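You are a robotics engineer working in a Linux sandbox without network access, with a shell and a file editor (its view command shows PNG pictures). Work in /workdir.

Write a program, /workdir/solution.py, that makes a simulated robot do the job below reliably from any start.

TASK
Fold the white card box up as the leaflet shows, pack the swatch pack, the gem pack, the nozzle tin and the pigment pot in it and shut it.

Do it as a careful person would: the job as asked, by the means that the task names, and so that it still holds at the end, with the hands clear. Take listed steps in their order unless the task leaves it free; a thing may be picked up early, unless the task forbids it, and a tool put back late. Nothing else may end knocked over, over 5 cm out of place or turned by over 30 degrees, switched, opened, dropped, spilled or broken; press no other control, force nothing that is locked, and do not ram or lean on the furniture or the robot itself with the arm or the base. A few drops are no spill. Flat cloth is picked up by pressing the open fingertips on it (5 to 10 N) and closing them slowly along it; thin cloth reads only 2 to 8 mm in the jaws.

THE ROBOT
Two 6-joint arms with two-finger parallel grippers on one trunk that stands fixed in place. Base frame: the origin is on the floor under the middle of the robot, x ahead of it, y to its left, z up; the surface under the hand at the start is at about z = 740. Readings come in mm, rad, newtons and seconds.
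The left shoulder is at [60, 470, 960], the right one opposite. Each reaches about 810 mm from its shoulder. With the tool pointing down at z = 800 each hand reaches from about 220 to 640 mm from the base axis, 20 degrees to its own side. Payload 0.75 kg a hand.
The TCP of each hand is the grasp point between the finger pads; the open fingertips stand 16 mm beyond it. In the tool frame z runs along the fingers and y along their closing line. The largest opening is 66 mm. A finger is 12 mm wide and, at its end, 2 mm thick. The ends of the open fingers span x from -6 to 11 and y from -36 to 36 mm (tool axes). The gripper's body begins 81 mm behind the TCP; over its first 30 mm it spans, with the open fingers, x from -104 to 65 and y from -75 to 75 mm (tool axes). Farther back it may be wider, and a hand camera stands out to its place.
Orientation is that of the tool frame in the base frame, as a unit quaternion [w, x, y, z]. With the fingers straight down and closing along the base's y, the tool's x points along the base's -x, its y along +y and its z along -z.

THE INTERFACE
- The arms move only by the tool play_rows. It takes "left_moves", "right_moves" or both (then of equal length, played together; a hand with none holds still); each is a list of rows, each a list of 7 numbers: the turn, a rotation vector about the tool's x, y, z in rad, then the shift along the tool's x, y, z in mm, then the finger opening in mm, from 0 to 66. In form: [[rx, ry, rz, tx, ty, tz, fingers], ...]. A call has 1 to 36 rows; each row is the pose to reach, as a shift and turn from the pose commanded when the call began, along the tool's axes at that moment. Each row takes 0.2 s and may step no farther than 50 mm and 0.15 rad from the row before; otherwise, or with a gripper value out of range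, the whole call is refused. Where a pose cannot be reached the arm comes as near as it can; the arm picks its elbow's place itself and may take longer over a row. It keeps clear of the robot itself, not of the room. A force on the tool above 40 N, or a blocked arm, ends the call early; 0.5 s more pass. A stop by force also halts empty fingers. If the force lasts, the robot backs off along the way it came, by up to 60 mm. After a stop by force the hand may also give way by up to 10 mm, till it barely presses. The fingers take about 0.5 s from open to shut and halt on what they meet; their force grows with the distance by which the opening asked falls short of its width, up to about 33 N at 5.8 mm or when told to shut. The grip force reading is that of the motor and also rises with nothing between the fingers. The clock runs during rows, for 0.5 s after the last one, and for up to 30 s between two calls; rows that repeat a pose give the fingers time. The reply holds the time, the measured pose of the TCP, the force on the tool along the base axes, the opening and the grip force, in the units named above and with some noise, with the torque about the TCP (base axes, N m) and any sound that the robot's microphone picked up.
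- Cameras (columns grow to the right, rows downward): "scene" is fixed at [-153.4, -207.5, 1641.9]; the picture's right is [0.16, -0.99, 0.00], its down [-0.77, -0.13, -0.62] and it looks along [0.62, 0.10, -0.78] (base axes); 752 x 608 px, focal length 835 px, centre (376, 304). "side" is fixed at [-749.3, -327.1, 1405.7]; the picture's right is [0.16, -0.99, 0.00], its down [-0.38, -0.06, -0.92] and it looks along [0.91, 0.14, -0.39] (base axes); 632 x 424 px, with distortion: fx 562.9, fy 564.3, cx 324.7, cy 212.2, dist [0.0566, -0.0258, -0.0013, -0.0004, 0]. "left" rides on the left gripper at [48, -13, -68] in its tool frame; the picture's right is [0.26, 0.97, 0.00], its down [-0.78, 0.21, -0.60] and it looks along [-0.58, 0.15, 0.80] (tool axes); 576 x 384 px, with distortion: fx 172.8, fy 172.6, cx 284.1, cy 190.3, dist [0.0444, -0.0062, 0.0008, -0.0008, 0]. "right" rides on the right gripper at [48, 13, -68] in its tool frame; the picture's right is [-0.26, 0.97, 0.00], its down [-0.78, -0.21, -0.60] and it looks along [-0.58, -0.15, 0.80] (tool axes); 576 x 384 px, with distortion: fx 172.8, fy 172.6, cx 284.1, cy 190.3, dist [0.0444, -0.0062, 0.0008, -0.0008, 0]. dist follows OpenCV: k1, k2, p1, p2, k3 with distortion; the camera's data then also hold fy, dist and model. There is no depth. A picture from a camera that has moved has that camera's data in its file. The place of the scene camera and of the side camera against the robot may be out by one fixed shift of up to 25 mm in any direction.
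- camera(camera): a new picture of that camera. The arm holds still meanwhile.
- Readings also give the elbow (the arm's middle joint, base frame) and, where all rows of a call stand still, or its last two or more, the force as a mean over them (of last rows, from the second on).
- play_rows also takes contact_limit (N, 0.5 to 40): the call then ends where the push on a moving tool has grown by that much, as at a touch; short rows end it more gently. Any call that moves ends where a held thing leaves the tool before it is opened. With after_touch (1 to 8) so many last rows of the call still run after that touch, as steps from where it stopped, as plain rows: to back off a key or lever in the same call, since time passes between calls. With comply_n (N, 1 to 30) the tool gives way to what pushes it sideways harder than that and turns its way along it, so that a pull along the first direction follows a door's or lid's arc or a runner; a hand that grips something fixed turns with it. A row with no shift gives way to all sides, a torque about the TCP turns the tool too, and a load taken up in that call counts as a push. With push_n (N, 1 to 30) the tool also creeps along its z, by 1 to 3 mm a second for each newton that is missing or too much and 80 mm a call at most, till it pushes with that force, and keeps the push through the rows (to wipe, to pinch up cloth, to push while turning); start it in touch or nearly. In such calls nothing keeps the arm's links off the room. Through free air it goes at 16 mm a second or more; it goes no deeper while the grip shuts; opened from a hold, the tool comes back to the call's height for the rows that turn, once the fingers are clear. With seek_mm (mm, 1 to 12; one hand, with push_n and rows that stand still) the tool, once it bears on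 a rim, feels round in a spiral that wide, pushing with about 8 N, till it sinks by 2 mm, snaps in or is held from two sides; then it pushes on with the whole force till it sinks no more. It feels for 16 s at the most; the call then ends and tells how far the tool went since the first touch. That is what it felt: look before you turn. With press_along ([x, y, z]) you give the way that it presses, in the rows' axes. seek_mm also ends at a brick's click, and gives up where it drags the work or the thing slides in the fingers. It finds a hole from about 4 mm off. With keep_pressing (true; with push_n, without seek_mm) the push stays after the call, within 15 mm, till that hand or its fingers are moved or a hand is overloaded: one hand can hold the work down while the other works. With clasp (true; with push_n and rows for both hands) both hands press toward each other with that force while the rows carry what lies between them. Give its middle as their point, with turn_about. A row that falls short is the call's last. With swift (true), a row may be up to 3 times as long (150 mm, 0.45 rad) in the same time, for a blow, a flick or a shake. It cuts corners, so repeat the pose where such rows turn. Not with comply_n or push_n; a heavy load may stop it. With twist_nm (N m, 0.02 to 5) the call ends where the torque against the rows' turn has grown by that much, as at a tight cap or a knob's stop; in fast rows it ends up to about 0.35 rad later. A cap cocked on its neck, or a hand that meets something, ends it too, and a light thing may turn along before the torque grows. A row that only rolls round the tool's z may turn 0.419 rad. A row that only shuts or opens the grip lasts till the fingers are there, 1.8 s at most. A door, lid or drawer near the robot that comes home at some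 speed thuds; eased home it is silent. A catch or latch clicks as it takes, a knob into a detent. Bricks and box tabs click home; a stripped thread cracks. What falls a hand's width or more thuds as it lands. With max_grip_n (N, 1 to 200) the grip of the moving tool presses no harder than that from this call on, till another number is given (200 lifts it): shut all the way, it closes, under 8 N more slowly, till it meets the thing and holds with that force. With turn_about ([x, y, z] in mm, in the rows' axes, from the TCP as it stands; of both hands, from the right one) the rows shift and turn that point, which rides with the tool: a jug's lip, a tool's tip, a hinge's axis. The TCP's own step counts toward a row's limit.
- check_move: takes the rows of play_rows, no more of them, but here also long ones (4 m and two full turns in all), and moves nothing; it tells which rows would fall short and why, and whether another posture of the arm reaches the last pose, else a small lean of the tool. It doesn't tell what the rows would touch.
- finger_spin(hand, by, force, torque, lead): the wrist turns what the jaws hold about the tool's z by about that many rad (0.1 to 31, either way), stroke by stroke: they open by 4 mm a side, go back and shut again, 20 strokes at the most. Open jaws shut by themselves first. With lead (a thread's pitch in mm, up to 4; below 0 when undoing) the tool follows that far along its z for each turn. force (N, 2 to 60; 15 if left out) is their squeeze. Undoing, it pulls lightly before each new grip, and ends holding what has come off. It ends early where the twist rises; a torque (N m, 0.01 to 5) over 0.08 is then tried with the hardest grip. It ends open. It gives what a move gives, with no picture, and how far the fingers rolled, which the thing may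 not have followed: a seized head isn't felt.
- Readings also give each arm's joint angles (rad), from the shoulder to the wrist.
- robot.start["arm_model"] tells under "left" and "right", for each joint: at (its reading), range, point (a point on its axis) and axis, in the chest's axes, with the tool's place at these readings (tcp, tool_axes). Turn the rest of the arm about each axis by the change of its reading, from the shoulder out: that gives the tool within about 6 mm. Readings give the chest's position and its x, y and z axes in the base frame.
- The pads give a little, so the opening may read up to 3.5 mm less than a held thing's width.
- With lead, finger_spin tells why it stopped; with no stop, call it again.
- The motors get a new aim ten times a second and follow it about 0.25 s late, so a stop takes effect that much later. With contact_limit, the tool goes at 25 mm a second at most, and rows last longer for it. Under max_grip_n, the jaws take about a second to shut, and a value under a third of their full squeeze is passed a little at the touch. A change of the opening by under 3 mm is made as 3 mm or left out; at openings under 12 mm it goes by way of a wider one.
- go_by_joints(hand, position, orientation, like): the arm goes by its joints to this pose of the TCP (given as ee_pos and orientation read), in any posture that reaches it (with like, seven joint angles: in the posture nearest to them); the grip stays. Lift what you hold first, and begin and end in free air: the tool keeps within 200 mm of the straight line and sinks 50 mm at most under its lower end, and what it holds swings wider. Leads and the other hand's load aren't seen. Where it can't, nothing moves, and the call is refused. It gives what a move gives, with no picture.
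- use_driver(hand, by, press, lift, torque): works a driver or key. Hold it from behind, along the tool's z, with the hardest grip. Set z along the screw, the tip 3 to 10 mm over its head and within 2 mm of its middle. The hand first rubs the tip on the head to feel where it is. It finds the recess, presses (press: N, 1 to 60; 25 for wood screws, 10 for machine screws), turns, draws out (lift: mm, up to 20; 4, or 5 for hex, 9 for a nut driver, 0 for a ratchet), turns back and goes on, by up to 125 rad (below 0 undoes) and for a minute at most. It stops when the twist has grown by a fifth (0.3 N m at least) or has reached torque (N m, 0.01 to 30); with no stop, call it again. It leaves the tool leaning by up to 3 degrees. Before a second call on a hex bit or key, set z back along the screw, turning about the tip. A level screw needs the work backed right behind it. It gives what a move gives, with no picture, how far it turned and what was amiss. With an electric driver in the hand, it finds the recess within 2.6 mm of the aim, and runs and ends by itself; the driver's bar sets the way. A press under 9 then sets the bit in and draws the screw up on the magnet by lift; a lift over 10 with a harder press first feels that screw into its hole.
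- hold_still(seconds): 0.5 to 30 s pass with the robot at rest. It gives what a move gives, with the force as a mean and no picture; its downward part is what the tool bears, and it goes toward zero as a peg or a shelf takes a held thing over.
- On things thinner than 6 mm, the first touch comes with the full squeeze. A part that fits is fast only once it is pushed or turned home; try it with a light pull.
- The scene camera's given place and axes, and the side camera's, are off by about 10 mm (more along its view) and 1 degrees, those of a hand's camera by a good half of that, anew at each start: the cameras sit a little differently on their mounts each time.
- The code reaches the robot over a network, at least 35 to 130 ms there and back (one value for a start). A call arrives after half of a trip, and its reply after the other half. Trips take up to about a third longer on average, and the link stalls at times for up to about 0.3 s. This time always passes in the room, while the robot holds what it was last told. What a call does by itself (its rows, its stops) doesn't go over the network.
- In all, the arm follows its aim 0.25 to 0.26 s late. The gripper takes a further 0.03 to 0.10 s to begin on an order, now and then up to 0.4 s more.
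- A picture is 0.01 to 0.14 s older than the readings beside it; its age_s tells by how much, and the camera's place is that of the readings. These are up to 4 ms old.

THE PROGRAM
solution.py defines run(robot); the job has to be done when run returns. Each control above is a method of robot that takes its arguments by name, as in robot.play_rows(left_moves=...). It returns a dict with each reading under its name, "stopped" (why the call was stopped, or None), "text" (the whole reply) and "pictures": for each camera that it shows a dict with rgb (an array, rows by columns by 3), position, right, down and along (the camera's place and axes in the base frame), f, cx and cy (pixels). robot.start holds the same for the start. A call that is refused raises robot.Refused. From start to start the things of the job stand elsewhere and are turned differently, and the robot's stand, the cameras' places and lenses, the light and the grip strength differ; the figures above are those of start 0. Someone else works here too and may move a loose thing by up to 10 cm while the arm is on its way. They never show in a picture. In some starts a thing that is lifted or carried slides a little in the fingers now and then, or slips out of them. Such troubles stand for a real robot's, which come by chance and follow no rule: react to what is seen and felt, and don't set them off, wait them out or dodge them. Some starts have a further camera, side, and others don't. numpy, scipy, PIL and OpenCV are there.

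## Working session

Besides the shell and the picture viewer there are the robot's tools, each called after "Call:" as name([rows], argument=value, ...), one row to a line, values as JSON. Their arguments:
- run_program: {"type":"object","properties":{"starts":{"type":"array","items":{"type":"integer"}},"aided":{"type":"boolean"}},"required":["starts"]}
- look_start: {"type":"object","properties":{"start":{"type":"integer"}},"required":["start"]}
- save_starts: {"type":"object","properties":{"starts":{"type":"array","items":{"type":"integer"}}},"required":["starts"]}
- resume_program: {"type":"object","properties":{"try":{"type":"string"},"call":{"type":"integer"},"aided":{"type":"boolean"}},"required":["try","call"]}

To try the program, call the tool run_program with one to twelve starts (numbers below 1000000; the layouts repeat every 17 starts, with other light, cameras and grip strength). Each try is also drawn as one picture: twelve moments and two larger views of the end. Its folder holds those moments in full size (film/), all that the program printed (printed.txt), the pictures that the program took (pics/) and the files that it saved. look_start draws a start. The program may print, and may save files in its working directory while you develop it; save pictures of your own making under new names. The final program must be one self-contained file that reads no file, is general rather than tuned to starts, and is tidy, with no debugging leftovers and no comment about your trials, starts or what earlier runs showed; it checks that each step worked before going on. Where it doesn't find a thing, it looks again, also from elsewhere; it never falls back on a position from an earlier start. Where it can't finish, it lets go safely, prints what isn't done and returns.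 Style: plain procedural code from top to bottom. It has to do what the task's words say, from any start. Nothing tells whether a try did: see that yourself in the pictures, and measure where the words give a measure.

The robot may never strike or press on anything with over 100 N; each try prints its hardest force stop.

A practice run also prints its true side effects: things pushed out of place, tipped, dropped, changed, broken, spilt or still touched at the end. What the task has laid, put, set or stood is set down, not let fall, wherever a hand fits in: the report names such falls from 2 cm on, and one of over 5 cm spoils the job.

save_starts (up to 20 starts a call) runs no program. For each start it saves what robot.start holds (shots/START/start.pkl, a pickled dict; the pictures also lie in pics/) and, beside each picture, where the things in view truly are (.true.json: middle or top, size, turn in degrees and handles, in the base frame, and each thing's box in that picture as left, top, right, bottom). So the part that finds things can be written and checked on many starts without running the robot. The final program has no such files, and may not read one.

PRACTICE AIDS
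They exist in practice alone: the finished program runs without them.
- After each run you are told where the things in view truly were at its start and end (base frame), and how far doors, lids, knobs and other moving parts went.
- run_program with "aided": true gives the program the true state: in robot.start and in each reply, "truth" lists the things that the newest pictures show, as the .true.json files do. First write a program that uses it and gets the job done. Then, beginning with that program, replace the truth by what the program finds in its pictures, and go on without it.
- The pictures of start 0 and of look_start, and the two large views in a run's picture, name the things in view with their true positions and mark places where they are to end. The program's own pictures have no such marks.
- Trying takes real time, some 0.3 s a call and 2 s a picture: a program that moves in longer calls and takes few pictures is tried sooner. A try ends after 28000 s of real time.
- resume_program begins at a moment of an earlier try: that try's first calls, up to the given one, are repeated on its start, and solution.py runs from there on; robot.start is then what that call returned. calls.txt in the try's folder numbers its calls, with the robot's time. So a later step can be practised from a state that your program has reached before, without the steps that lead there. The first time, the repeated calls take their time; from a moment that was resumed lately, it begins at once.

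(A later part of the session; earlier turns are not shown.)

Call:
run_program(starts=[148,154])

```text
start 148: the program ran to its end; ended at 1957 s after 990 calls; force stops 0; side effects: none; picture: runs/098_start148/film.png
truly, at the start (base frame, mm): white card box middle [286.0, -304.0, 741.0], turned 118.0 degrees; swatch pack middle [359.0, -69.0, 750.0], turned -8.0 degrees; white card box inside top [285.0, -305.0, 743.0], turned 118.0 degrees; gem pack middle [521.0, -199.0, 750.0], turned -26.0 degrees; nozzle tin middle [476.0, 36.0, 750.0], turned 62.0 degrees; pigment pot middle [424.0, 100.0, 751.0], turned -35.0 degrees; white card box front wall middle [378.0, -256.0, 741.0], turned to -0.0 degrees (shut 90.0, open 0.0); white card box wall top middle [404.0, -242.0, 741.0], turned to -0.0 degrees (shut 90.0, open 0.0); white card box right front ear middle [325.0, -156.0, 741.0], turned to -0.0 degrees (shut 90.0, open 0.0); white card box inner wall middle [430.0, -229.0, 741.0], turned to -0.0 degrees (shut 90.0, open 0.0); white card box left front ear middle [429.0, -357.0, 741.0], turned to -0.0 degrees (shut 90.0, open 0.0); white card box left side middle [338.0, -404.0, 741.0], turned to -0.0 degrees (shut 90.0, open 0.0); box leaflet middle [501.0, -502.0, 873.0], turned -149.0 degrees; white card box right side middle [234.0, -204.0, 741.0], turned to -0.0 degrees (shut 90.0, open 0.0); white card box back wall middle [195.0, -352.0, 741.0], turned to -0.0 degrees (shut 90.0, open 0.0); white card box left back ear middle [247.0, -451.0, 741.0], turned to 0.0 degrees (shut 90.0, open 0.0)
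truly, at the end (base frame, mm): white card box middle [405.0, 11.0, 741.0], turned 176.0 degrees; swatch pack middle [373.0, -18.0, 753.0], turned -93.0 degrees; white card box inside top [405.0, 10.0, 743.0], turned 176.0 degrees; gem pack middle [433.0, -24.0, 753.0], turned 86.0 degrees; nozzle tin middle [438.0, 37.0, 753.0], turned -32.0 degrees; pigment pot middle [375.0, 48.0, 754.0], turned 65.0 degrees; box leaflet middle [501.0, -502.0, 873.0], turned -149.0 degrees; white card box wall top middle [411.0, 85.0, 794.0], turned to 91.6 degrees (shut 90.0, open 0.0); white card box front wall middle [411.0, 88.0, 768.0], turned to 89.5 degrees (shut 90.0, open 0.0); white card box inner wall middle [410.0, 81.0, 768.0], turned to 87.6 degrees (shut 90.0, open 0.0); white card box lid flap middle [410.0, 76.0, 769.0], turned to 86.2 degrees (shut 90.0, open 0.0); white card box back wall middle [399.0, -66.0, 768.0], turned to 87.7 degrees (shut 90.0, open 0.0)
truly, parts that move: white card box front wall turns from 90 (shut) to 0 (open) degrees: -0 at the start, -0.1 to 96.8 on the way, 89.5 at the end; white card box wall top turns from 90 (shut) to 0 (open) degrees: -0 at the start, -0.1 to 92.5 on the way, 91.6 at the end; white card box right front ear turns from 90 (shut) to 0 (open) degrees: -0 at the start, -14.7 to 156.5 on the way, 89.6 at the end; white card box inner wall turns from 90 (shut) to 0 (open) degrees: -0 at the start, -0 to 119.4 on the way, 87.6 at the end; white card box left front ear turns from 90 (shut) to 0 (open) degrees: -0 at the start, -11.3 to 160.1 on the way, 89.6 at the end; white card box left side turns from 90 (shut) to 0 (open) degrees: -0 at the start, -0 to 141.7 on the way, 89.6 at the end; white card box right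 side turns from 90 (shut) to 0 (open) degrees: -0 at the start, -0 to 141.7 on the way, 89.6 at the end; white card box back wall turns from 90 (shut) to 0 (open) degrees: -0 at the start, -0.3 to 90.5 on the way, 87.7 at the end
Trying again: the box is not where it was
Trying again: the jaws have lost the edge of the right side
The box is folded, packed and shut.

start 154: the program ran to its end; ended at 1870 s after 914 calls; force stops 1, the hardest at 44 N; side effects: none; picture: runs/098_start154/film.png
truly, at the start (base frame, mm): white card box middle [295.0, -124.0, 741.0], turned 122.0 degrees; swatch pack middle [549.0, 33.0, 750.0], turned -81.0 degrees; white card box inside top [294.0, -125.0, 743.0], turned 122.0 degrees; gem pack middle [694.0, 204.0, 750.0], turned -44.0 degrees; nozzle tin middle [624.0, 91.0, 750.0], turned 75.0 degrees; pigment pot middle [484.0, 101.0, 751.0], turned -91.0 degrees; white card box front wall middle [383.0, -69.0, 741.0], turned to -0.0 degrees (shut 90.0, open 0.0); white card box wall top middle [408.0, -53.0, 741.0], turned to -0.0 degrees (shut 90.0, open 0.0); white card box left side middle [356.0, -220.0, 741.0], turned to -0.0 degrees (shut 90.0, open 0.0); white card box left front ear middle [442.0, -165.0, 741.0], turned to -0.0 degrees (shut 90.0, open 0.0); white card box inner wall middle [433.0, -38.0, 741.0], turned to -0.0 degrees (shut 90.0, open 0.0); white card box right side middle [235.0, -28.0, 741.0], turned to -0.0 degrees (shut 90.0, open 0.0); white card box back wall middle [208.0, -179.0, 741.0], turned to -0.0 degrees (shut 90.0, open 0.0); white card box right front ear middle [322.0, 26.0, 741.0], turned to -0.0 degrees (shut 90.0, open 0.0); white card box left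 back ear middle [269.0, -274.0, 741.0], turned to 0.0 degrees (shut 90.0, open 0.0); white card box lid middle [125.0, -231.0, 741.0], turned to -0.0 degrees (shut 90.0, open 0.0)
truly, at the end (base frame, mm): white card box middle [409.0, 26.0, 741.0], turned 171.0 degrees; swatch pack middle [370.0, 0.0, 753.0], turned 83.0 degrees; white card box inside top [409.0, 24.0, 743.0], turned 171.0 degrees; gem pack middle [438.0, -10.0, 753.0], turned -98.0 degrees; nozzle tin middle [443.0, 45.0, 753.0], turned -30.0 degrees; pigment pot middle [382.0, 62.0, 754.0], turned -80.0 degrees; box leaflet middle [564.0, -345.0, 873.0], turned -142.0 degrees; white card box wall top middle [420.0, 99.0, 795.0], turned to 89.8 degrees (shut 90.0, open 0.0); white card box right front ear middle [364.0, 108.0, 768.0], turned to 89.6 degrees (shut 90.0, open 0.0); white card box front wall middle [421.0, 102.0, 768.0], turned to 89.5 degrees (shut 90.0, open 0.0); white card box inner wall middle [420.0, 95.0, 768.0], turned to 89.5 degrees (shut 90.0, open 0.0); white card box lid flap middle [419.0, 90.0, 769.0], turned to 86.0 degrees (shut 90.0, open 0.0)
truly, parts that move: white card box front wall turns from 90 (shut) to 0 (open) degrees: -0 at the start, -0.1 to 95.4 on the way, 89.5 at the end; white card box wall top turns from 90 (shut) to 0 (open) degrees: -0 at the start, -0.2 to 91.1 on the way, 89.8 at the end; white card box left side turns from 90 (shut) to 0 (open) degrees: -0 at the start, -0.1 to 142.2 on the way, 89.5 at the end; white card box left front ear turns from 90 (shut) to 0 (open) degrees: -0 at the start, -12.4 to 162.2 on the way, 89.6 at the end; white card box inner wall turns from 90 (shut) to 0 (open) degrees: -0 at the start, -0 to 124.9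 on the way, 89.5 at the end; white card box right side turns from 90 (shut) to 0 (open) degrees: -0 at the start, -0 to 142.7 on the way, 89.5 at the end; white card box back wall turns from 90 (shut) to 0 (open) degrees: -0 at the start, -0.5 to 90.5 on the way, 87.4 at the end; white card box right front ear turns from 90 (shut) to 0 (open) degrees: -0 at the start, -17.6 to 160.7 on the way, 89.6 at the end
Trying again: the jaws have lost the edge of the left side
Trying again: stopped in row 5 (left hand): the force on the tool passed its limit at 44 N (the readings are from after the stop); the commanded pose is now the measured one
The box is folded, packed and shut.
```

Call:
run_program(starts=[160,161,162,163,164,165,166,167,168,169,170,171])

```text
start 160: the program ran to its end; ended at 1715 s after 849 calls; force stops 0; side effects: none; picture: runs/099_start160/film.png
truly, at the start (base frame, mm): white card box middle [454.0, -114.0, 741.0], turned -157.0 degrees; swatch pack middle [506.0, 229.0, 750.0], turned 52.0 degrees; white card box inside top [455.0, -116.0, 743.0], turned -157.0 degrees; gem pack middle [685.0, 221.0, 750.0], turned 151.0 degrees; nozzle tin middle [270.0, 106.0, 750.0], turned -109.0 degrees; pigment pot middle [320.0, 378.0, 751.0], turned -10.0 degrees; white card box right front ear middle [310.0, -65.0, 741.0], turned to -0.0 degrees (shut 90.0, open 0.0); white card box front wall middle [414.0, -19.0, 741.0], turned to -0.0 degrees (shut 90.0, open 0.0); white card box right side middle [350.0, -159.0, 741.0], turned to -0.0 degrees (shut 90.0, open 0.0); white card box wall top middle [402.0, 8.0, 741.0], turned to -0.0 degrees (shut 90.0, open 0.0); white card box inner wall middle [390.0, 35.0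, 741.0], turned to -0.0 degrees (shut 90.0, open 0.0); white card box right back ear middle [391.0, -253.0, 741.0], turned to 0.0 degrees (shut 90.0, open 0.0); white card box left front ear middle [518.0, 24.0, 741.0], turned to -0.0 degrees (shut 90.0, open 0.0); white card box back wall middle [495.0, -209.0, 741.0], turned to -0.0 degrees (shut 90.0, open 0.0); white card box left side middle [558.0, -70.0, 741.0], turned to -0.0 degrees (shut 90.0, open 0.0); white card box left back ear middle [599.0, -164.0, 741.0], turned to 0.0 degrees (shut 90.0, open 0.0)
truly, at the end (base frame, mm): white card box middle [409.0, 8.0, 741.0], turned 179.0 degrees; swatch pack middle [380.0, -27.0, 753.0], turned -92.0 degrees; white card box inside top [409.0, 6.0, 743.0], turned 179.0 degrees; gem pack middle [443.0, -27.0, 753.0], turned 90.0 degrees; pigment pot middle [380.0, 42.0, 754.0], turned 73.0 degrees; white card box wall top middle [411.0, 81.0, 794.0], turned to 93.0 degrees (shut 90.0, open 0.0); white card box right front ear middle [354.0, 83.0, 768.0], turned to 89.6 degrees (shut 90.0, open 0.0); white card box front wall middle [411.0, 85.0, 768.0], turned to 89.5 degrees (shut 90.0, open 0.0); white card box right back ear middle [350.0, -64.0, 768.0], turned to 89.5 degrees (shut 90.0, open 0.0); white card box inner wall middle [411.0, 78.0, 768.0], turned to 86.2 degrees (shut 90.0, open 0.0); white card box lid flap middle [411.0, 73.0, 772.0], turned to 87.0 degrees (shut 90.0, open 0.0); white card box back wall middle [407.0, -70.0, 768.0], turned to 87.6 degrees (shut 90.0, open 0.0)
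truly, parts that move: white card box right front ear turns from 90 (shut) to 0 (open) degrees: -0 at the start, -19 to 160 on the way, 89.6 at the end; white card box front wall turns from 90 (shut) to 0 (open) degrees: -0 at the start, -0.1 to 95 on the way, 89.5 at the end; white card box right side turns from 90 (shut) to 0 (open) degrees: -0 at the start, -0 to 143.3 on the way, 89.7 at the end; white card box wall top turns from 90 (shut) to 0 (open) degrees: -0 at the start, -0 to 93.1 on the way, 93 at the end; white card box inner wall turns from 90 (shut) to 0 (open) degrees: -0 at the start, -0.1 to 110.8 on the way, 86.2 at the end; white card box right back ear turns from 90 (shut) to 0 (open) degrees: 0 at the start, -19 to 160.2 on the way, 89.5 at the end; white card box left front ear turns from 90 (shut) to 0 (open) degrees: -0 at the start, -15.6 to 165.6 on the way, 89.6 at the end; white card box back wall turns from 90 (shut) to 0 (open) degrees: -0 at the start, -0.6 to 90.5 on the way, 87.6 at the end
Trying again: the jaws have lost the edge of the left side
The box is folded, packed and shut.

start 161: the program ran to its end; ended at 1678 s after 856 calls; force stops 1, the hardest at 40 N; side effects: none; picture: runs/099_start161/film.png
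truly, at the start (base frame, mm): white card box middle [451.0, -26.0, 741.0], turned -178.0 degrees; swatch pack middle [340.0, 253.0, 750.0], turned -175.0 degrees; white card box inside top [451.0, -28.0, 743.0], turned -178.0 degrees; gem pack middle [545.0, 210.0, 750.0], turned -103.0 degrees; nozzle tin middle [527.0, 305.0, 750.0], turned 120.0 degrees; pigment pot middle [620.0, 288.0, 751.0], turned -149.0 degrees; white card box right side middle [338.0, -31.0, 741.0], turned to -0.0 degrees (shut 90.0, open 0.0); white card box right back ear middle [343.0, -133.0, 741.0], turned to 0.0 degrees (shut 90.0, open 0.0); white card box back wall middle [456.0, -129.0, 741.0], turned to -0.0 degrees (shut 90.0, open 0.0); white card box right front ear middle [334.0, 72.0, 741.0], turned to -0.0 degrees (shut 90.0, open 0.0); white card box right lid wing middle [358.0, -234.0, 741.0], turned to 0.0 degrees (shut 90.0, open 0.0); white card box front wall middle [447.0, 77.0, 741.0], turned to -0.0 degrees (shut 90.0, open 0.0); white card box lid middle [460.0, -227.0, 741.0], turned to 0.0 degrees (shut 90.0, open 0.0); white card box wall top middle [446.0, 107.0, 741.0], turned to -0.0 degrees (shut 90.0, open 0.0); white card box left side middle [564.0, -21.0, 741.0], turned to -0.0 degrees (shut 90.0, open 0.0); white card box left back ear middle [569.0, -124.0, 741.0], turned to 0.0 degrees (shut 90.0, open 0.0)
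truly, at the end (base frame, mm): white card box middle [396.0, 3.0, 741.0], turned -180.0 degrees; swatch pack middle [364.0, -25.0, 753.0], turned -91.0 degrees; white card box inside top [396.0, 1.0, 743.0], turned -180.0 degrees; gem pack middle [430.0, -30.0, 753.0], turned -90.0 degrees; nozzle tin middle [427.0, 34.0, 753.0], turned -169.0 degrees; pigment pot middle [363.0, 40.0, 754.0], turned 130.0 degrees; white card box wall top middle [396.0, 76.0, 794.0], turned to 91.0 degrees (shut 90.0, open 0.0); white card box right front ear middle [339.0, 76.0, 768.0], turned to 89.6 degrees (shut 90.0, open 0.0); white card box front wall middle [396.0, 80.0, 768.0], turned to 89.5 degrees (shut 90.0, open 0.0); white card box right back ear middle [339.0, -71.0, 768.0], turned to 89.5 degrees (shut 90.0, open 0.0); white card box inner wall middle [396.0, 72.0, 768.0], turned to 88.2 degrees (shut 90.0, open 0.0); white card box back wall middle [396.0, -75.0, 768.0], turned to 87.6 degrees (shut 90.0, open 0.0); white card box lid flap middle [396.0, 68.0, 771.0], turned to 86.7 degrees (shut 90.0, open 0.0)
truly, parts that move: white card box right side turns from 90 (shut) to 0 (open) degrees: -0 at the start, -0 to 139.7 on the way, 89.4 at the end; white card box right back ear turns from 90 (shut) to 0 (open) degrees: 0 at the start, -10.4 to 153.2 on the way, 89.5 at the end; white card box back wall turns from 90 (shut) to 0 (open) degrees: -0 at the start, -0.4 to 90.5 on the way, 87.6 at the end; white card box right front ear turns from 90 (shut) to 0 (open) degrees: -0 at the start, -10.4 to 152.9 on the way, 89.6 at the end; white card box right lid wing turns from 90 (shut) to 0 (open) degrees: 0 at the start, 0 to 150.8 on the way, 88 at the end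; white card box front wall turns from 90 (shut) to 0 (open) degrees: -0 at the start, -0.1 to 95.3 on the way, 89.5 at the end; white card box lid turns from 90 (shut) to 0 (open) degrees: 0 at the start, -0.7 to 93.1 on the way, 93.1 at the end; white card box wall top turns from 90 (shut) to 0 (open) degrees: -0 at the start, -0.3 to 91.1 on the way, 91 at the end
Trying again: the jaws have lost the edge of the left side
Trying again: the jaws have lost the edge of the left side
Trying again: the jaws have lost the edge of the right lid wing
The box is folded, packed and shut.

start 162: the program ran to its end; ended at 1617 s after 823 calls; force stops 0; side effects: none; picture: runs/099_start162/film.png
truly, at the start (base frame, mm): white card box middle [320.0, -31.0, 741.0], turned -149.0 degrees; swatch pack middle [471.0, 224.0, 750.0], turned -151.0 degrees; white card box inside top [321.0, -32.0, 743.0], turned -149.0 degrees; gem pack middle [252.0, 303.0, 750.0], turned 40.0 degrees; nozzle tin middle [441.0, 326.0, 750.0], turned 110.0 degrees; pigment pot middle [501.0, 134.0, 751.0], turned -10.0 degrees; white card box front wall middle [266.0, 58.0, 741.0], turned to -0.0 degrees (shut 90.0, open 0.0); white card box right side middle [223.0, -90.0, 741.0], turned to -0.0 degrees (shut 90.0, open 0.0); white card box wall top middle [250.0, 83.0, 741.0], turned to -0.0 degrees (shut 90.0, open 0.0); white card box right front ear middle [170.0, -2.0, 741.0], turned to -0.0 degrees (shut 90.0, open 0.0); white card box back wall middle [374.0, -119.0, 741.0], turned to -0.0 degrees (shut 90.0, open 0.0); white card box left side middle [416.0, 28.0, 741.0], turned to -0.0 degrees (shut 90.0, open 0.0); white card box inner wall middle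 [235.0, 108.0, 741.0], turned to -0.0 degrees (shut 90.0, open 0.0); white card box left front ear middle [363.0, 116.0, 741.0], turned to -0.0 degrees (shut 90.0, open 0.0); white card box right back ear middle [277.0, -177.0, 741.0], turned to 0.0 degrees (shut 90.0, open 0.0); white card box left back ear middle [470.0, -59.0, 741.0], turned to 0.0 degrees (shut 90.0, open 0.0)
truly, at the end (base frame, mm): white card box middle [407.0, 23.0, 741.0], turned -176.0 degrees; swatch pack middle [375.0, -5.0, 753.0], turned -86.0 degrees; white card box inside top [407.0, 22.0, 743.0], turned -176.0 degrees; gem pack middle [439.0, -9.0, 753.0], turned 94.0 degrees; nozzle tin middle [437.0, 55.0, 753.0], turned 147.0 degrees; pigment pot middle [372.0, 58.0, 754.0], turned 137.0 degrees; white card box wall top middle [402.0, 97.0, 795.0], turned to 89.9 degrees (shut 90.0, open 0.0); white card box right front ear middle [344.0, 93.0, 768.0], turned to 89.6 degrees (shut 90.0, open 0.0); white card box front wall middle [401.0, 100.0, 768.0], turned to 89.5 degrees (shut 90.0, open 0.0); white card box inner wall middle [402.0, 93.0, 768.0], turned to 89.4 degrees (shut 90.0, open 0.0); white card box lid flap middle [402.0, 88.0, 769.0], turned to 86.2 degrees (shut 90.0, open 0.0); white card box left front ear middle [459.0, 100.0, 768.0], turned to 89.6 degrees (shut 90.0, open 0.0); white card box right back ear middle [354.0, -54.0, 768.0], turned to 89.5 degrees (shut 90.0, open 0.0)
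truly, parts that move: white card box front wall turns from 90 (shut) to 0 (open) degrees: -0 at the start, -0.1 to 95.9 on the way, 89.5 at the end; white card box right side turns from 90 (shut) to 0 (open) degrees: -0 at the start, -0 to 139.5 on the way, 89.5 at the end; white card box wall top turns from 90 (shut) to 0 (open) degrees: -0 at the start, -0 to 90.3 on the way, 89.9 at the end; white card box right front ear turns from 90 (shut) to 0 (open) degrees: -0 at the start, -10 to 155.8 on the way, 89.6 at the end; white card box back wall turns from 90 (shut) to 0 (open) degrees: -0 at the start, -0.1 to 90.5 on the way, 87.7 at the end; white card box left side turns from 90 (shut) to 0 (open) degrees: -0 at the start, -0 to 139.7 on the way, 89.5 at the end; white card box inner wall turns from 90 (shut) to 0 (open) degrees: -0 at the start, -0 to 122.8 on the way, 89.4 at the end; white card box left front ear turns from 90 (shut) to 0 (open) degrees: -0 at the start, -10.4 to 160.6 on the way, 89.6 at the end
Trying again: the jaws have lost the edge of the right side
Trying again: the jaws have lost the edge of the left side
Trying again: the jaws have lost the edge of the left side
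The box is folded, packed and shut.

start 163: the program ran to its end; ended at 1830 s after 937 calls; force stops 0; side effects: none; picture: runs/099_start163/film.png
truly, at the start (base frame, mm): white card box middle [293.0, -180.0, 741.0], turned 111.0 degrees; swatch pack middle [448.0, 64.0, 750.0], turned -82.0 degrees; white card box inside top [291.0, -181.0, 743.0], turned 111.0 degrees; gem pack middle [567.0, 3.0, 750.0], turned 135.0 degrees; nozzle tin middle [646.0, -244.0, 750.0], turned -113.0 degrees; pigment pot middle [484.0, -5.0, 751.0], turned -135.0 degrees; white card box right front ear middle [347.0, -38.0, 741.0], turned to -0.0 degrees (shut 90.0, open 0.0); white card box right side middle [251.0, -75.0, 741.0], turned to -0.0 degrees (shut 90.0, open 0.0); white card box left side middle [334.0, -286.0, 741.0], turned to -0.0 degrees (shut 90.0, open 0.0); white card box left front ear middle [429.0, -248.0, 741.0], turned to -0.0 degrees (shut 90.0, open 0.0); white card box front wall middle [389.0, -143.0, 741.0], turned to -0.0 degrees (shut 90.0, open 0.0); white card box wall top middle [417.0, -132.0, 741.0], turned to -0.0 degrees (shut 90.0, open 0.0); white card box inner wall middle [444.0, -121.0, 741.0], turned to -0.0 degrees (shut 90.0, open 0.0); white card box left back ear middle [238.0, -323.0, 741.0], turned to 0.0 degrees (shut 90.0, open 0.0); white card box back wall middle [196.0, -218.0, 741.0], turned to -0.0 degrees (shut 90.0, open 0.0); box leaflet middle [488.0, -539.0, 873.0], turned -127.0 degrees
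truly, at the end (base frame, mm): white card box middle [419.0, -4.0, 741.0], turned 171.0 degrees; swatch pack middle [381.0, -28.0, 753.0], turned -99.0 degrees; white card box inside top [418.0, -5.0, 743.0], turned 171.0 degrees; gem pack middle [446.0, -43.0, 753.0], turned 81.0 degrees; nozzle tin middle [455.0, 22.0, 753.0], turned -90.0 degrees; pigment pot middle [394.0, 37.0, 754.0], turned 175.0 degrees; box leaflet middle [488.0, -539.0, 873.0], turned -127.0 degrees; white card box wall top middle [431.0, 69.0, 794.0], turned to 91.8 degrees (shut 90.0, open 0.0); white card box right front ear middle [374.0, 78.0, 768.0], turned to 89.6 degrees (shut 90.0, open 0.0); white card box back wall middle [406.0, -80.0, 768.0], turned to 87.6 degrees (shut 90.0, open 0.0)
truly, parts that move: white card box right front ear turns from 90 (shut) to 0 (open) degrees: -0 at the start, -20 to 162.4 on the way, 89.6 at the end; white card box right side turns from 90 (shut) to 0 (open) degrees: -0 at the start, -0 to 143.6 on the way, 89.6 at the end; white card box left side turns from 90 (shut) to 0 (open) degrees: -0 at the start, -0 to 142.1 on the way, 89.6 at the end; white card box left front ear turns from 90 (shut) to 0 (open) degrees: -0 at the start, -12 to 163.5 on the way, 89.6 at the end; white card box front wall turns from 90 (shut) to 0 (open) degrees: -0 at the start, -0.1 to 94 on the way, 89.5 at the end; white card box wall top turns from 90 (shut) to 0 (open) degrees: -0 at the start, -0 to 93.2 on the way, 91.8 at the end; white card box inner wall turns from 90 (shut) to 0 (open) degrees: -0 at the start, -0.1 to 125.7 on the way, 87.4 at the end; white card box left back ear turns from 90 (shut) to 0 (open) degrees: 0 at the start, -12.2 to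 163.3 on the way, 89.9 at the end
Trying again: stopped in row 6 (right hand): the held thing left the tool; the commanded pose is now the measured one
Trying again: stopped in row 13 (left hand): the held thing left the tool; the commanded pose is now the measured one
Trying again: no posture fits to carry the gem pack
Trying again: the box is not where it was
Trying again: stopped in row 5 (left hand): the held thing left the tool; the commanded pose is now the measured one
The box is folded, packed and shut.

start 164: the program ran to its end; ended at 1763 s after 870 calls; force stops 2, the hardest at 40 N; side effects: none; picture: runs/099_start164/film.png
truly, at the start (base frame, mm): white card box middle [367.0, -51.0, 741.0], turned -150.0 degrees; swatch pack middle [354.0, 200.0, 750.0], turned 178.0 degrees; white card box inside top [368.0, -52.0, 743.0], turned -150.0 degrees; gem pack middle [484.0, 227.0, 750.0], turned -104.0 degrees; nozzle tin middle [512.0, 113.0, 750.0], turned -154.0 degrees; pigment pot middle [242.0, 354.0, 751.0], turned 68.0 degrees; white card box front wall middle [315.0, 39.0, 741.0], turned to -0.0 degrees (shut 90.0, open 0.0); white card box right side middle [269.0, -108.0, 741.0], turned to -0.0 degrees (shut 90.0, open 0.0); white card box back wall middle [419.0, -140.0, 741.0], turned to -0.0 degrees (shut 90.0, open 0.0); white card box wall top middle [300.0, 64.0, 741.0], turned to -0.0 degrees (shut 90.0, open 0.0); white card box left side middle [465.0, 7.0, 741.0], turned to -0.0 degrees (shut 90.0, open 0.0); white card box right front ear middle [218.0, -19.0, 741.0], turned to -0.0 degrees (shut 90.0, open 0.0); white card box inner wall middle [285.0, 90.0, 741.0], turned to -0.0 degrees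 (shut 90.0, open 0.0); white card box left front ear middle [413.0, 95.0, 741.0], turned to -0.0 degrees (shut 90.0, open 0.0); white card box right back ear middle [321.0, -196.0, 741.0], turned to 0.0 degrees (shut 90.0, open 0.0); white card box left back ear middle [516.0, -82.0, 741.0], turned to 0.0 degrees (shut 90.0, open 0.0)
truly, at the end (base frame, mm): white card box middle [395.0, 19.0, 741.0], turned 179.0 degrees; swatch pack middle [361.0, -7.0, 753.0], turned 89.0 degrees; white card box inside top [395.0, 17.0, 743.0], turned 179.0 degrees; gem pack middle [426.0, -8.0, 753.0], turned -91.0 degrees; nozzle tin middle [427.0, 51.0, 753.0], turned 25.0 degrees; pigment pot middle [365.0, 54.0, 754.0], turned -24.0 degrees; white card box wall top middle [396.0, 92.0, 794.0], turned to 92.4 degrees (shut 90.0, open 0.0); white card box right front ear middle [339.0, 93.0, 768.0], turned to 89.6 degrees (shut 90.0, open 0.0); white card box front wall middle [397.0, 95.0, 768.0], turned to 89.5 degrees (shut 90.0, open 0.0); white card box inner wall middle [396.0, 88.0, 768.0], turned to 86.8 degrees (shut 90.0, open 0.0); white card box lid flap middle [396.0, 84.0, 769.0], turned to 86.1 degrees (shut 90.0, open 0.0); white card box left front ear middle [454.0, 91.0, 768.0], turned to 89.6 degrees (shut 90.0, open 0.0)
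truly, parts that move: white card box front wall turns from 90 (shut) to 0 (open) degrees: -0 at the start, -0.1 to 95 on the way, 89.5 at the end; white card box right side turns from 90 (shut) to 0 (open) degrees: -0 at the start, -0 to 143.4 on the way, 89.6 at the end; white card box back wall turns from 90 (shut) to 0 (open) degrees: -0 at the start, -0.5 to 90.6 on the way, 87.9 at the end; white card box wall top turns from 90 (shut) to 0 (open) degrees: -0 at the start, -0.1 to 93.8 on the way, 92.4 at the end; white card box left side turns from 90 (shut) to 0 (open) degrees: -0 at the start, -0 to 143.2 on the way, 89.6 at the end; white card box right front ear turns from 90 (shut) to 0 (open) degrees: -0 at the start, -19.8 to 155 on the way, 89.6 at the end; white card box inner wall turns from 90 (shut) to 0 (open) degrees: -0 at the start, -0.2 to 123.2 on the way, 86.8 at the end; white card box left front ear turns from 90 (shut) to 0 (open) degrees: -0 at the start, -19 to 163.4 on the way, 89.6 at the end
Trying again: stopped in row 1 (left hand): the force on the tool passed its limit at 40 N (the readings are from after the stop); the commanded pose is now the measured one
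Trying again: the jaws have lost the edge of the left side
Trying again: stopped in row 9 (left hand): the force on the tool passed its limit at 40 N (the readings are from after the stop); the commanded pose is now the measured one
Trying again: the jaws have lost the edge of the left lid wing
The box is folded, packed and shut.

start 165: the program ran to its end; ended at 1810 s after 857 calls; force stops 1, the hardest at 40 N; side effects: kit tin on the floor; kit pot on the floor; kit swatches on the floor; kit gems on the floor; picture: runs/099_start165/film.png
truly, at the start (base frame, mm): white card box middle [286.0, -304.0, 741.0], turned 118.0 degrees; swatch pack middle [359.0, -69.0, 750.0], turned -8.0 degrees; white card box inside top [285.0, -305.0, 743.0], turned 118.0 degrees; gem pack middle [521.0, -199.0, 750.0], turned -26.0 degrees; nozzle tin middle [476.0, 36.0, 750.0], turned 62.0 degrees; pigment pot middle [424.0, 100.0, 751.0], turned -35.0 degrees; box leaflet middle [501.0, -502.0, 873.0], turned -149.0 degrees; white card box left front ear middle [429.0, -357.0, 741.0], turned to -0.0 degrees (shut 90.0, open 0.0); white card box left side middle [338.0, -404.0, 741.0], turned to -0.0 degrees (shut 90.0, open 0.0); white card box front wall middle [378.0, -256.0, 741.0], turned to -0.0 degrees (shut 90.0, open 0.0); white card box wall top middle [404.0, -242.0, 741.0], turned to -0.0 degrees (shut 90.0, open 0.0); white card box inner wall middle [430.0, -229.0, 741.0], turned to -0.0 degrees (shut 90.0, open 0.0); white card box left back ear middle [247.0, -451.0, 741.0], turned to 0.0 degrees (shut 90.0, open 0.0); white card box back wall middle [195.0, -352.0, 741.0], turned to -0.0 degrees (shut 90.0, open 0.0);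 white card box right front ear middle [325.0, -156.0, 741.0], turned to -0.0 degrees (shut 90.0, open 0.0); white card box right side middle [234.0, -204.0, 741.0], turned to -0.0 degrees (shut 90.0, open 0.0)
truly, at the end (base frame, mm): white card box middle [103.0, 359.0, 99.0], turned 115.0 degrees; swatch pack middle [377.0, 48.0, 19.0], turned 108.0 degrees; gem pack middle [168.0, 417.0, 20.0], turned 27.0 degrees; nozzle tin middle [-319.0, 323.0, 10.0], turned 103.0 degrees; pigment pot middle [-89.0, -251.0, 18.0], turned 156.0 degrees; box leaflet middle [501.0, -502.0, 873.0], turned -149.0 degrees
truly, parts that move: white card box left front ear turns from 90 (shut) to 0 (open) degrees: -0 at the start, -11.3 to 163.4 on the way, 88.7 at the end; white card box left side turns from 90 (shut) to 0 (open) degrees: -0 at the start, -0 to 141.6 on the way, 88.6 at the end; white card box front wall turns from 90 (shut) to 0 (open) degrees: -0 at the start, -0.1 to 95.3 on the way, 79.3 at the end; white card box wall top turns from 90 (shut) to 0 (open) degrees: -0 at the start, -0 to 94.3 on the way, 61.7 at the end; white card box inner wall turns from 90 (shut) to 0 (open) degrees: -0 at the start, -0 to 124 on the way, 57.7 at the end; white card box left back ear turns from 90 (shut) to 0 (open) degrees: 0 at the start, -11.5 to 160.6 on the way, 83.3 at the end; white card box back wall turns from 90 (shut) to 0 (open) degrees: -0 at the start, -0.1 to 90.5 on the way, 32.3 at the end; white card box right front ear turns from 90 (shut) to 0 (open) degrees: -0 at the start, -19.6 to 158.6 on the way, 88.7 at the end
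Trying again: the inner wall does not go down past the ears
Trying again: stopped in row 6 (left hand): the force on the tool passed its limit at 40 N (the readings are from after the stop); the commanded pose is now the measured one
Trying again: no two postures fit to shut the lid
Stopped: the box is not to be seen. Not done: shut the box.

start 166: the program ran to its end; ended at 1656 s after 801 calls; force stops 0; side effects: none; picture: runs/099_start166/film.png
truly, at the start (base frame, mm): white card box middle [418.0, -43.0, 741.0], turned -179.0 degrees; swatch pack middle [376.0, 310.0, 750.0], turned -46.0 degrees; white card box inside top [418.0, -45.0, 743.0], turned -179.0 degrees; gem pack middle [572.0, 283.0, 750.0], turned 88.0 degrees; nozzle tin middle [460.0, 364.0, 750.0], turned -5.0 degrees; pigment pot middle [583.0, 115.0, 751.0], turned -2.0 degrees; white card box right side middle [305.0, -45.0, 741.0], turned to -0.0 degrees (shut 90.0, open 0.0); white card box right back ear middle [307.0, -148.0, 741.0], turned to 0.0 degrees (shut 90.0, open 0.0); white card box back wall middle [420.0, -147.0, 741.0], turned to -0.0 degrees (shut 90.0, open 0.0); white card box right front ear middle [304.0, 58.0, 741.0], turned to -0.0 degrees (shut 90.0, open 0.0); white card box front wall middle [417.0, 60.0, 741.0], turned to -0.0 degrees (shut 90.0, open 0.0); white card box wall top middle [416.0, 90.0, 741.0], turned to -0.0 degrees (shut 90.0, open 0.0); white card box left side middle [531.0, -42.0, 741.0], turned to -0.0 degrees (shut 90.0, open 0.0); white card box inner wall middle [416.0, 119.0, 741.0], turned to -0.0 degrees (shut 90.0, open 0.0); white card box right lid wing middle [319.0, -249.0, 741.0], turned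 to 0.0 degrees (shut 90.0, open 0.0); white card box lid middle [421.0, -245.0, 741.0], turned to 0.0 degrees (shut 90.0, open 0.0)
truly, at the end (base frame, mm): white card box middle [386.0, -5.0, 741.0], turned -171.0 degrees; swatch pack middle [359.0, -37.0, 753.0], turned 99.0 degrees; white card box inside top [386.0, -6.0, 743.0], turned -171.0 degrees; gem pack middle [422.0, -30.0, 753.0], turned 99.0 degrees; nozzle tin middle [411.0, 32.0, 753.0], turned 74.0 degrees; pigment pot middle [350.0, 25.0, 754.0], turned 43.0 degrees; white card box wall top middle [374.0, 68.0, 794.0], turned to 90.6 degrees (shut 90.0, open 0.0); white card box right back ear middle [340.0, -86.0, 768.0], turned to 89.5 degrees (shut 90.0, open 0.0); white card box front wall middle [374.0, 71.0, 768.0], turned to 89.5 degrees (shut 90.0, open 0.0); white card box back wall middle [397.0, -82.0, 768.0], turned to 87.6 degrees (shut 90.0, open 0.0); white card box right front ear middle [317.0, 59.0, 768.0], turned to 89.6 degrees (shut 90.0, open 0.0); white card box inner wall middle [375.0, 64.0, 768.0], turned to 88.7 degrees (shut 90.0, open 0.0); white card box lid flap middle [375.0, 60.0, 772.0], turned to 87.1 degrees (shut 90.0, open 0.0); white card box left front ear middle [431.0, 77.0, 768.0], turned to 89.6 degrees (shut 90.0, open 0.0)
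truly, parts that move: white card box right side turns from 90 (shut) to 0 (open) degrees: -0 at the start, -0.1 to 139.9 on the way, 89.4 at the end; white card box right back ear turns from 90 (shut) to 0 (open) degrees: 0 at the start, -10.8 to 153.4 on the way, 89.5 at the end; white card box back wall turns from 90 (shut) to 0 (open) degrees: -0 at the start, -0.2 to 90.5 on the way, 87.6 at the end; white card box right front ear turns from 90 (shut) to 0 (open) degrees: -0 at the start, -10.8 to 156.9 on the way, 89.6 at the end; white card box front wall turns from 90 (shut) to 0 (open) degrees: -0 at the start, -0.1 to 97.4 on the way, 89.5 at the end; white card box wall top turns from 90 (shut) to 0 (open) degrees: -0 at the start, -0 to 91.2 on the way, 90.6 at the end; white card box left side turns from 90 (shut) to 0 (open) degrees: -0 at the start, -0 to 137.2 on the way, 89.4 at the end; white card box inner wall turns from 90 (shut) to 0 (open) degrees: -0 at the start, -0 to 120.6 on the way, 88.7 at the end
Trying again: the jaws have lost the edge of the right side
Trying again: the jaws have lost the edge of the right side
Trying again: the jaws have lost the edge of the left lid wing
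The box is folded, packed and shut.

start 167: the program ran to its end; ended at 1603 s after 815 calls; force stops 1, the hardest at 40 N; side effects: none; picture: runs/099_start167/film.png
truly, at the start (base frame, mm): white card box middle [342.0, -120.0, 741.0], turned 169.0 degrees; swatch pack middle [649.0, 262.0, 750.0], turned -148.0 degrees; white card box inside top [342.0, -121.0, 743.0], turned 169.0 degrees; gem pack middle [554.0, -161.0, 750.0], turned 10.0 degrees; nozzle tin middle [471.0, 156.0, 750.0], turned 85.0 degrees; pigment pot middle [513.0, 97.0, 751.0], turned 121.0 degrees; white card box inner wall middle [374.0, 40.0, 741.0], turned to -0.0 degrees (shut 90.0, open 0.0); white card box wall top middle [368.0, 11.0, 741.0], turned to -0.0 degrees (shut 90.0, open 0.0); white card box front wall middle [362.0, -18.0, 741.0], turned to -0.0 degrees (shut 90.0, open 0.0); white card box right front ear middle [251.0, 3.0, 741.0], turned to -0.0 degrees (shut 90.0, open 0.0); white card box back wall middle [322.0, -221.0, 741.0], turned to -0.0 degrees (shut 90.0, open 0.0); white card box right side middle [231.0, -98.0, 741.0], turned to -0.0 degrees (shut 90.0, open 0.0); white card box right back ear middle [212.0, -198.0, 741.0], turned to 0.0 degrees (shut 90.0, open 0.0); white card box left side middle [453.0, -142.0, 741.0], turned to -0.0 degrees (shut 90.0, open 0.0); white card box left front ear middle [473.0, -41.0, 741.0], turned to -0.0 degrees (shut 90.0, open 0.0); white card box left back ear middle [433.0, -242.0, 741.0], turned to 0.0 degrees (shut 90.0, open 0.0)
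truly, at the end (base frame, mm): white card box middle [410.0, 27.0, 741.0], turned 175.0 degrees; swatch pack middle [373.0, 0.0, 753.0], turned 84.0 degrees; white card box inside top [410.0, 25.0, 743.0], turned 175.0 degrees; gem pack middle [435.0, -10.0, 753.0], turned 85.0 degrees; nozzle tin middle [442.0, 54.0, 753.0], turned 156.0 degrees; pigment pot middle [378.0, 63.0, 754.0], turned 91.0 degrees; box leaflet middle [544.0, -399.0, 873.0], turned -137.0 degrees; white card box wall top middle [417.0, 100.0, 795.0], turned to 89.1 degrees (shut 90.0, open 0.0); white card box right front ear middle [360.0, 105.0, 768.0], turned to 89.6 degrees (shut 90.0, open 0.0); white card box front wall middle [417.0, 103.0, 768.0], turned to 89.5 degrees (shut 90.0, open 0.0); white card box inner wall middle [417.0, 96.0, 768.0], turned to 90.1 degrees (shut 90.0, open 0.0); white card box lid flap middle [416.0, 92.0, 770.0], turned to 86.4 degrees (shut 90.0, open 0.0)
truly, parts that move: white card box inner wall turns from 90 (shut) to 0 (open) degrees: -0 at the start, -0 to 123.4 on the way, 90.1 at the end; white card box wall top turns from 90 (shut) to 0 (open) degrees: -0 at the start, -0 to 89.9 on the way, 89.1 at the end; white card box front wall turns from 90 (shut) to 0 (open) degrees: -0 at the start, -0.1 to 95.9 on the way, 89.5 at the end; white card box right front ear turns from 90 (shut) to 0 (open) degrees: -0 at the start, -8 to 152.2 on the way, 89.6 at the end; white card box back wall turns from 90 (shut) to 0 (open) degrees: -0 at the start, -0.1 to 90.5 on the way, 87.7 at the end; white card box right side turns from 90 (shut) to 0 (open) degrees: -0 at the start, -0 to 138.5 on the way, 89.4 at the end; white card box right back ear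 turns from 90 (shut) to 0 (open) degrees: 0 at the start, -8 to 153.3 on the way, 89.5 at the end; white card box left side turns from 90 (shut) to 0 (open) degrees: -0 at the start, -0 to 139.3 on the way, 89.4 at the end
Trying again: the box is not where it was
Trying again: stopped in row 4 (left hand): the force on the tool passed its limit at 40 N (the readings are from after the stop); the commanded pose is now the measured one
The box is folded, packed and shut.

start 168: the program ran to its end; ended at 1691 s after 871 calls; force stops 1, the hardest at 40 N; side effects: none; picture: runs/099_start168/film.png
truly, at the start (base frame, mm): white card box middle [344.0, -46.0, 741.0], turned 159.0 degrees; swatch pack middle [460.0, 326.0, 750.0], turned 59.0 degrees; white card box inside top [344.0, -48.0, 743.0], turned 159.0 degrees; gem pack middle [286.0, 392.0, 750.0], turned 149.0 degrees; nozzle tin middle [339.0, 286.0, 750.0], turned -130.0 degrees; pigment pot middle [245.0, 239.0, 751.0], turned -39.0 degrees; white card box right side middle [239.0, -6.0, 741.0], turned to -0.0 degrees (shut 90.0, open 0.0); white card box right front ear middle [275.0, 90.0, 741.0], turned to -0.0 degrees (shut 90.0, open 0.0); white card box front wall middle [381.0, 50.0, 741.0], turned to -0.0 degrees (shut 90.0, open 0.0); white card box wall top middle [392.0, 78.0, 741.0], turned to -0.0 degrees (shut 90.0, open 0.0); white card box inner wall middle [402.0, 106.0, 741.0], turned to -0.0 degrees (shut 90.0, open 0.0); white card box right back ear middle [202.0, -102.0, 741.0], turned to 0.0 degrees (shut 90.0, open 0.0); white card box back wall middle [308.0, -143.0, 741.0], turned to -0.0 degrees (shut 90.0, open 0.0); white card box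 left side middle [450.0, -87.0, 741.0], turned to -0.0 degrees (shut 90.0, open 0.0); white card box left front ear middle [487.0, 9.0, 741.0], turned to -0.0 degrees (shut 90.0, open 0.0); white card box left back ear middle [414.0, -182.0, 741.0], turned to 0.0 degrees (shut 90.0, open 0.0)
truly, at the end (base frame, mm): white card box middle [401.0, 7.0, 741.0], turned -178.0 degrees; swatch pack middle [370.0, -26.0, 753.0], turned 91.0 degrees; white card box inside top [401.0, 5.0, 743.0], turned -178.0 degrees; gem pack middle [436.0, -30.0, 753.0], turned -88.0 degrees; nozzle tin middle [433.0, 33.0, 753.0], turned 23.0 degrees; pigment pot middle [368.0, 39.0, 754.0], turned -126.0 degrees; white card box wall top middle [399.0, 80.0, 794.0], turned to 91.5 degrees (shut 90.0, open 0.0); white card box right front ear middle [342.0, 79.0, 768.0], turned to 89.6 degrees (shut 90.0, open 0.0); white card box front wall middle [399.0, 84.0, 768.0], turned to 89.5 degrees (shut 90.0, open 0.0); white card box inner wall middle [399.0, 77.0, 768.0], turned to 87.7 degrees (shut 90.0, open 0.0); white card box lid flap middle [400.0, 73.0, 770.0], turned to 88.1 degrees (shut 90.0, open 0.0); white card box right back ear middle [346.0, -68.0, 768.0], turned to 90.4 degrees (shut 90.0, open 0.0)
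truly, parts that move: white card box right side turns from 90 (shut) to 0 (open) degrees: -0 at the start, -0 to 141.3 on the way, 89.5 at the end; white card box right front ear turns from 90 (shut) to 0 (open) degrees: -0 at the start, -13.7 to 155.9 on the way, 89.6 at the end; white card box front wall turns from 90 (shut) to 0 (open) degrees: -0 at the start, -0.1 to 94.6 on the way, 89.5 at the end; white card box wall top turns from 90 (shut) to 0 (open) degrees: -0 at the start, -0.1 to 92.8 on the way, 91.5 at the end; white card box inner wall turns from 90 (shut) to 0 (open) degrees: -0 at the start, -0 to 120.5 on the way, 87.7 at the end; white card box right back ear turns from 90 (shut) to 0 (open) degrees: 0 at the start, -13.7 to 159.4 on the way, 90.4 at the end; white card box back wall turns from 90 (shut) to 0 (open) degrees: -0 at the start, -0.1 to 90.5 on the way, 89 at the end; white card box left side turns from 90 (shut) to 0 (open) degrees: -0 at the start, -0 to 139.9 on the way, 89.5 at the end
Trying again: the jaws have lost the edge of the left side
Trying again: the jaws have lost the edge of the left lid wing
The box is folded, packed and shut.

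start 169: the program ran to its end; ended at 1541 s after 746 calls; force stops 0; side effects: none; picture: runs/099_start169/film.png
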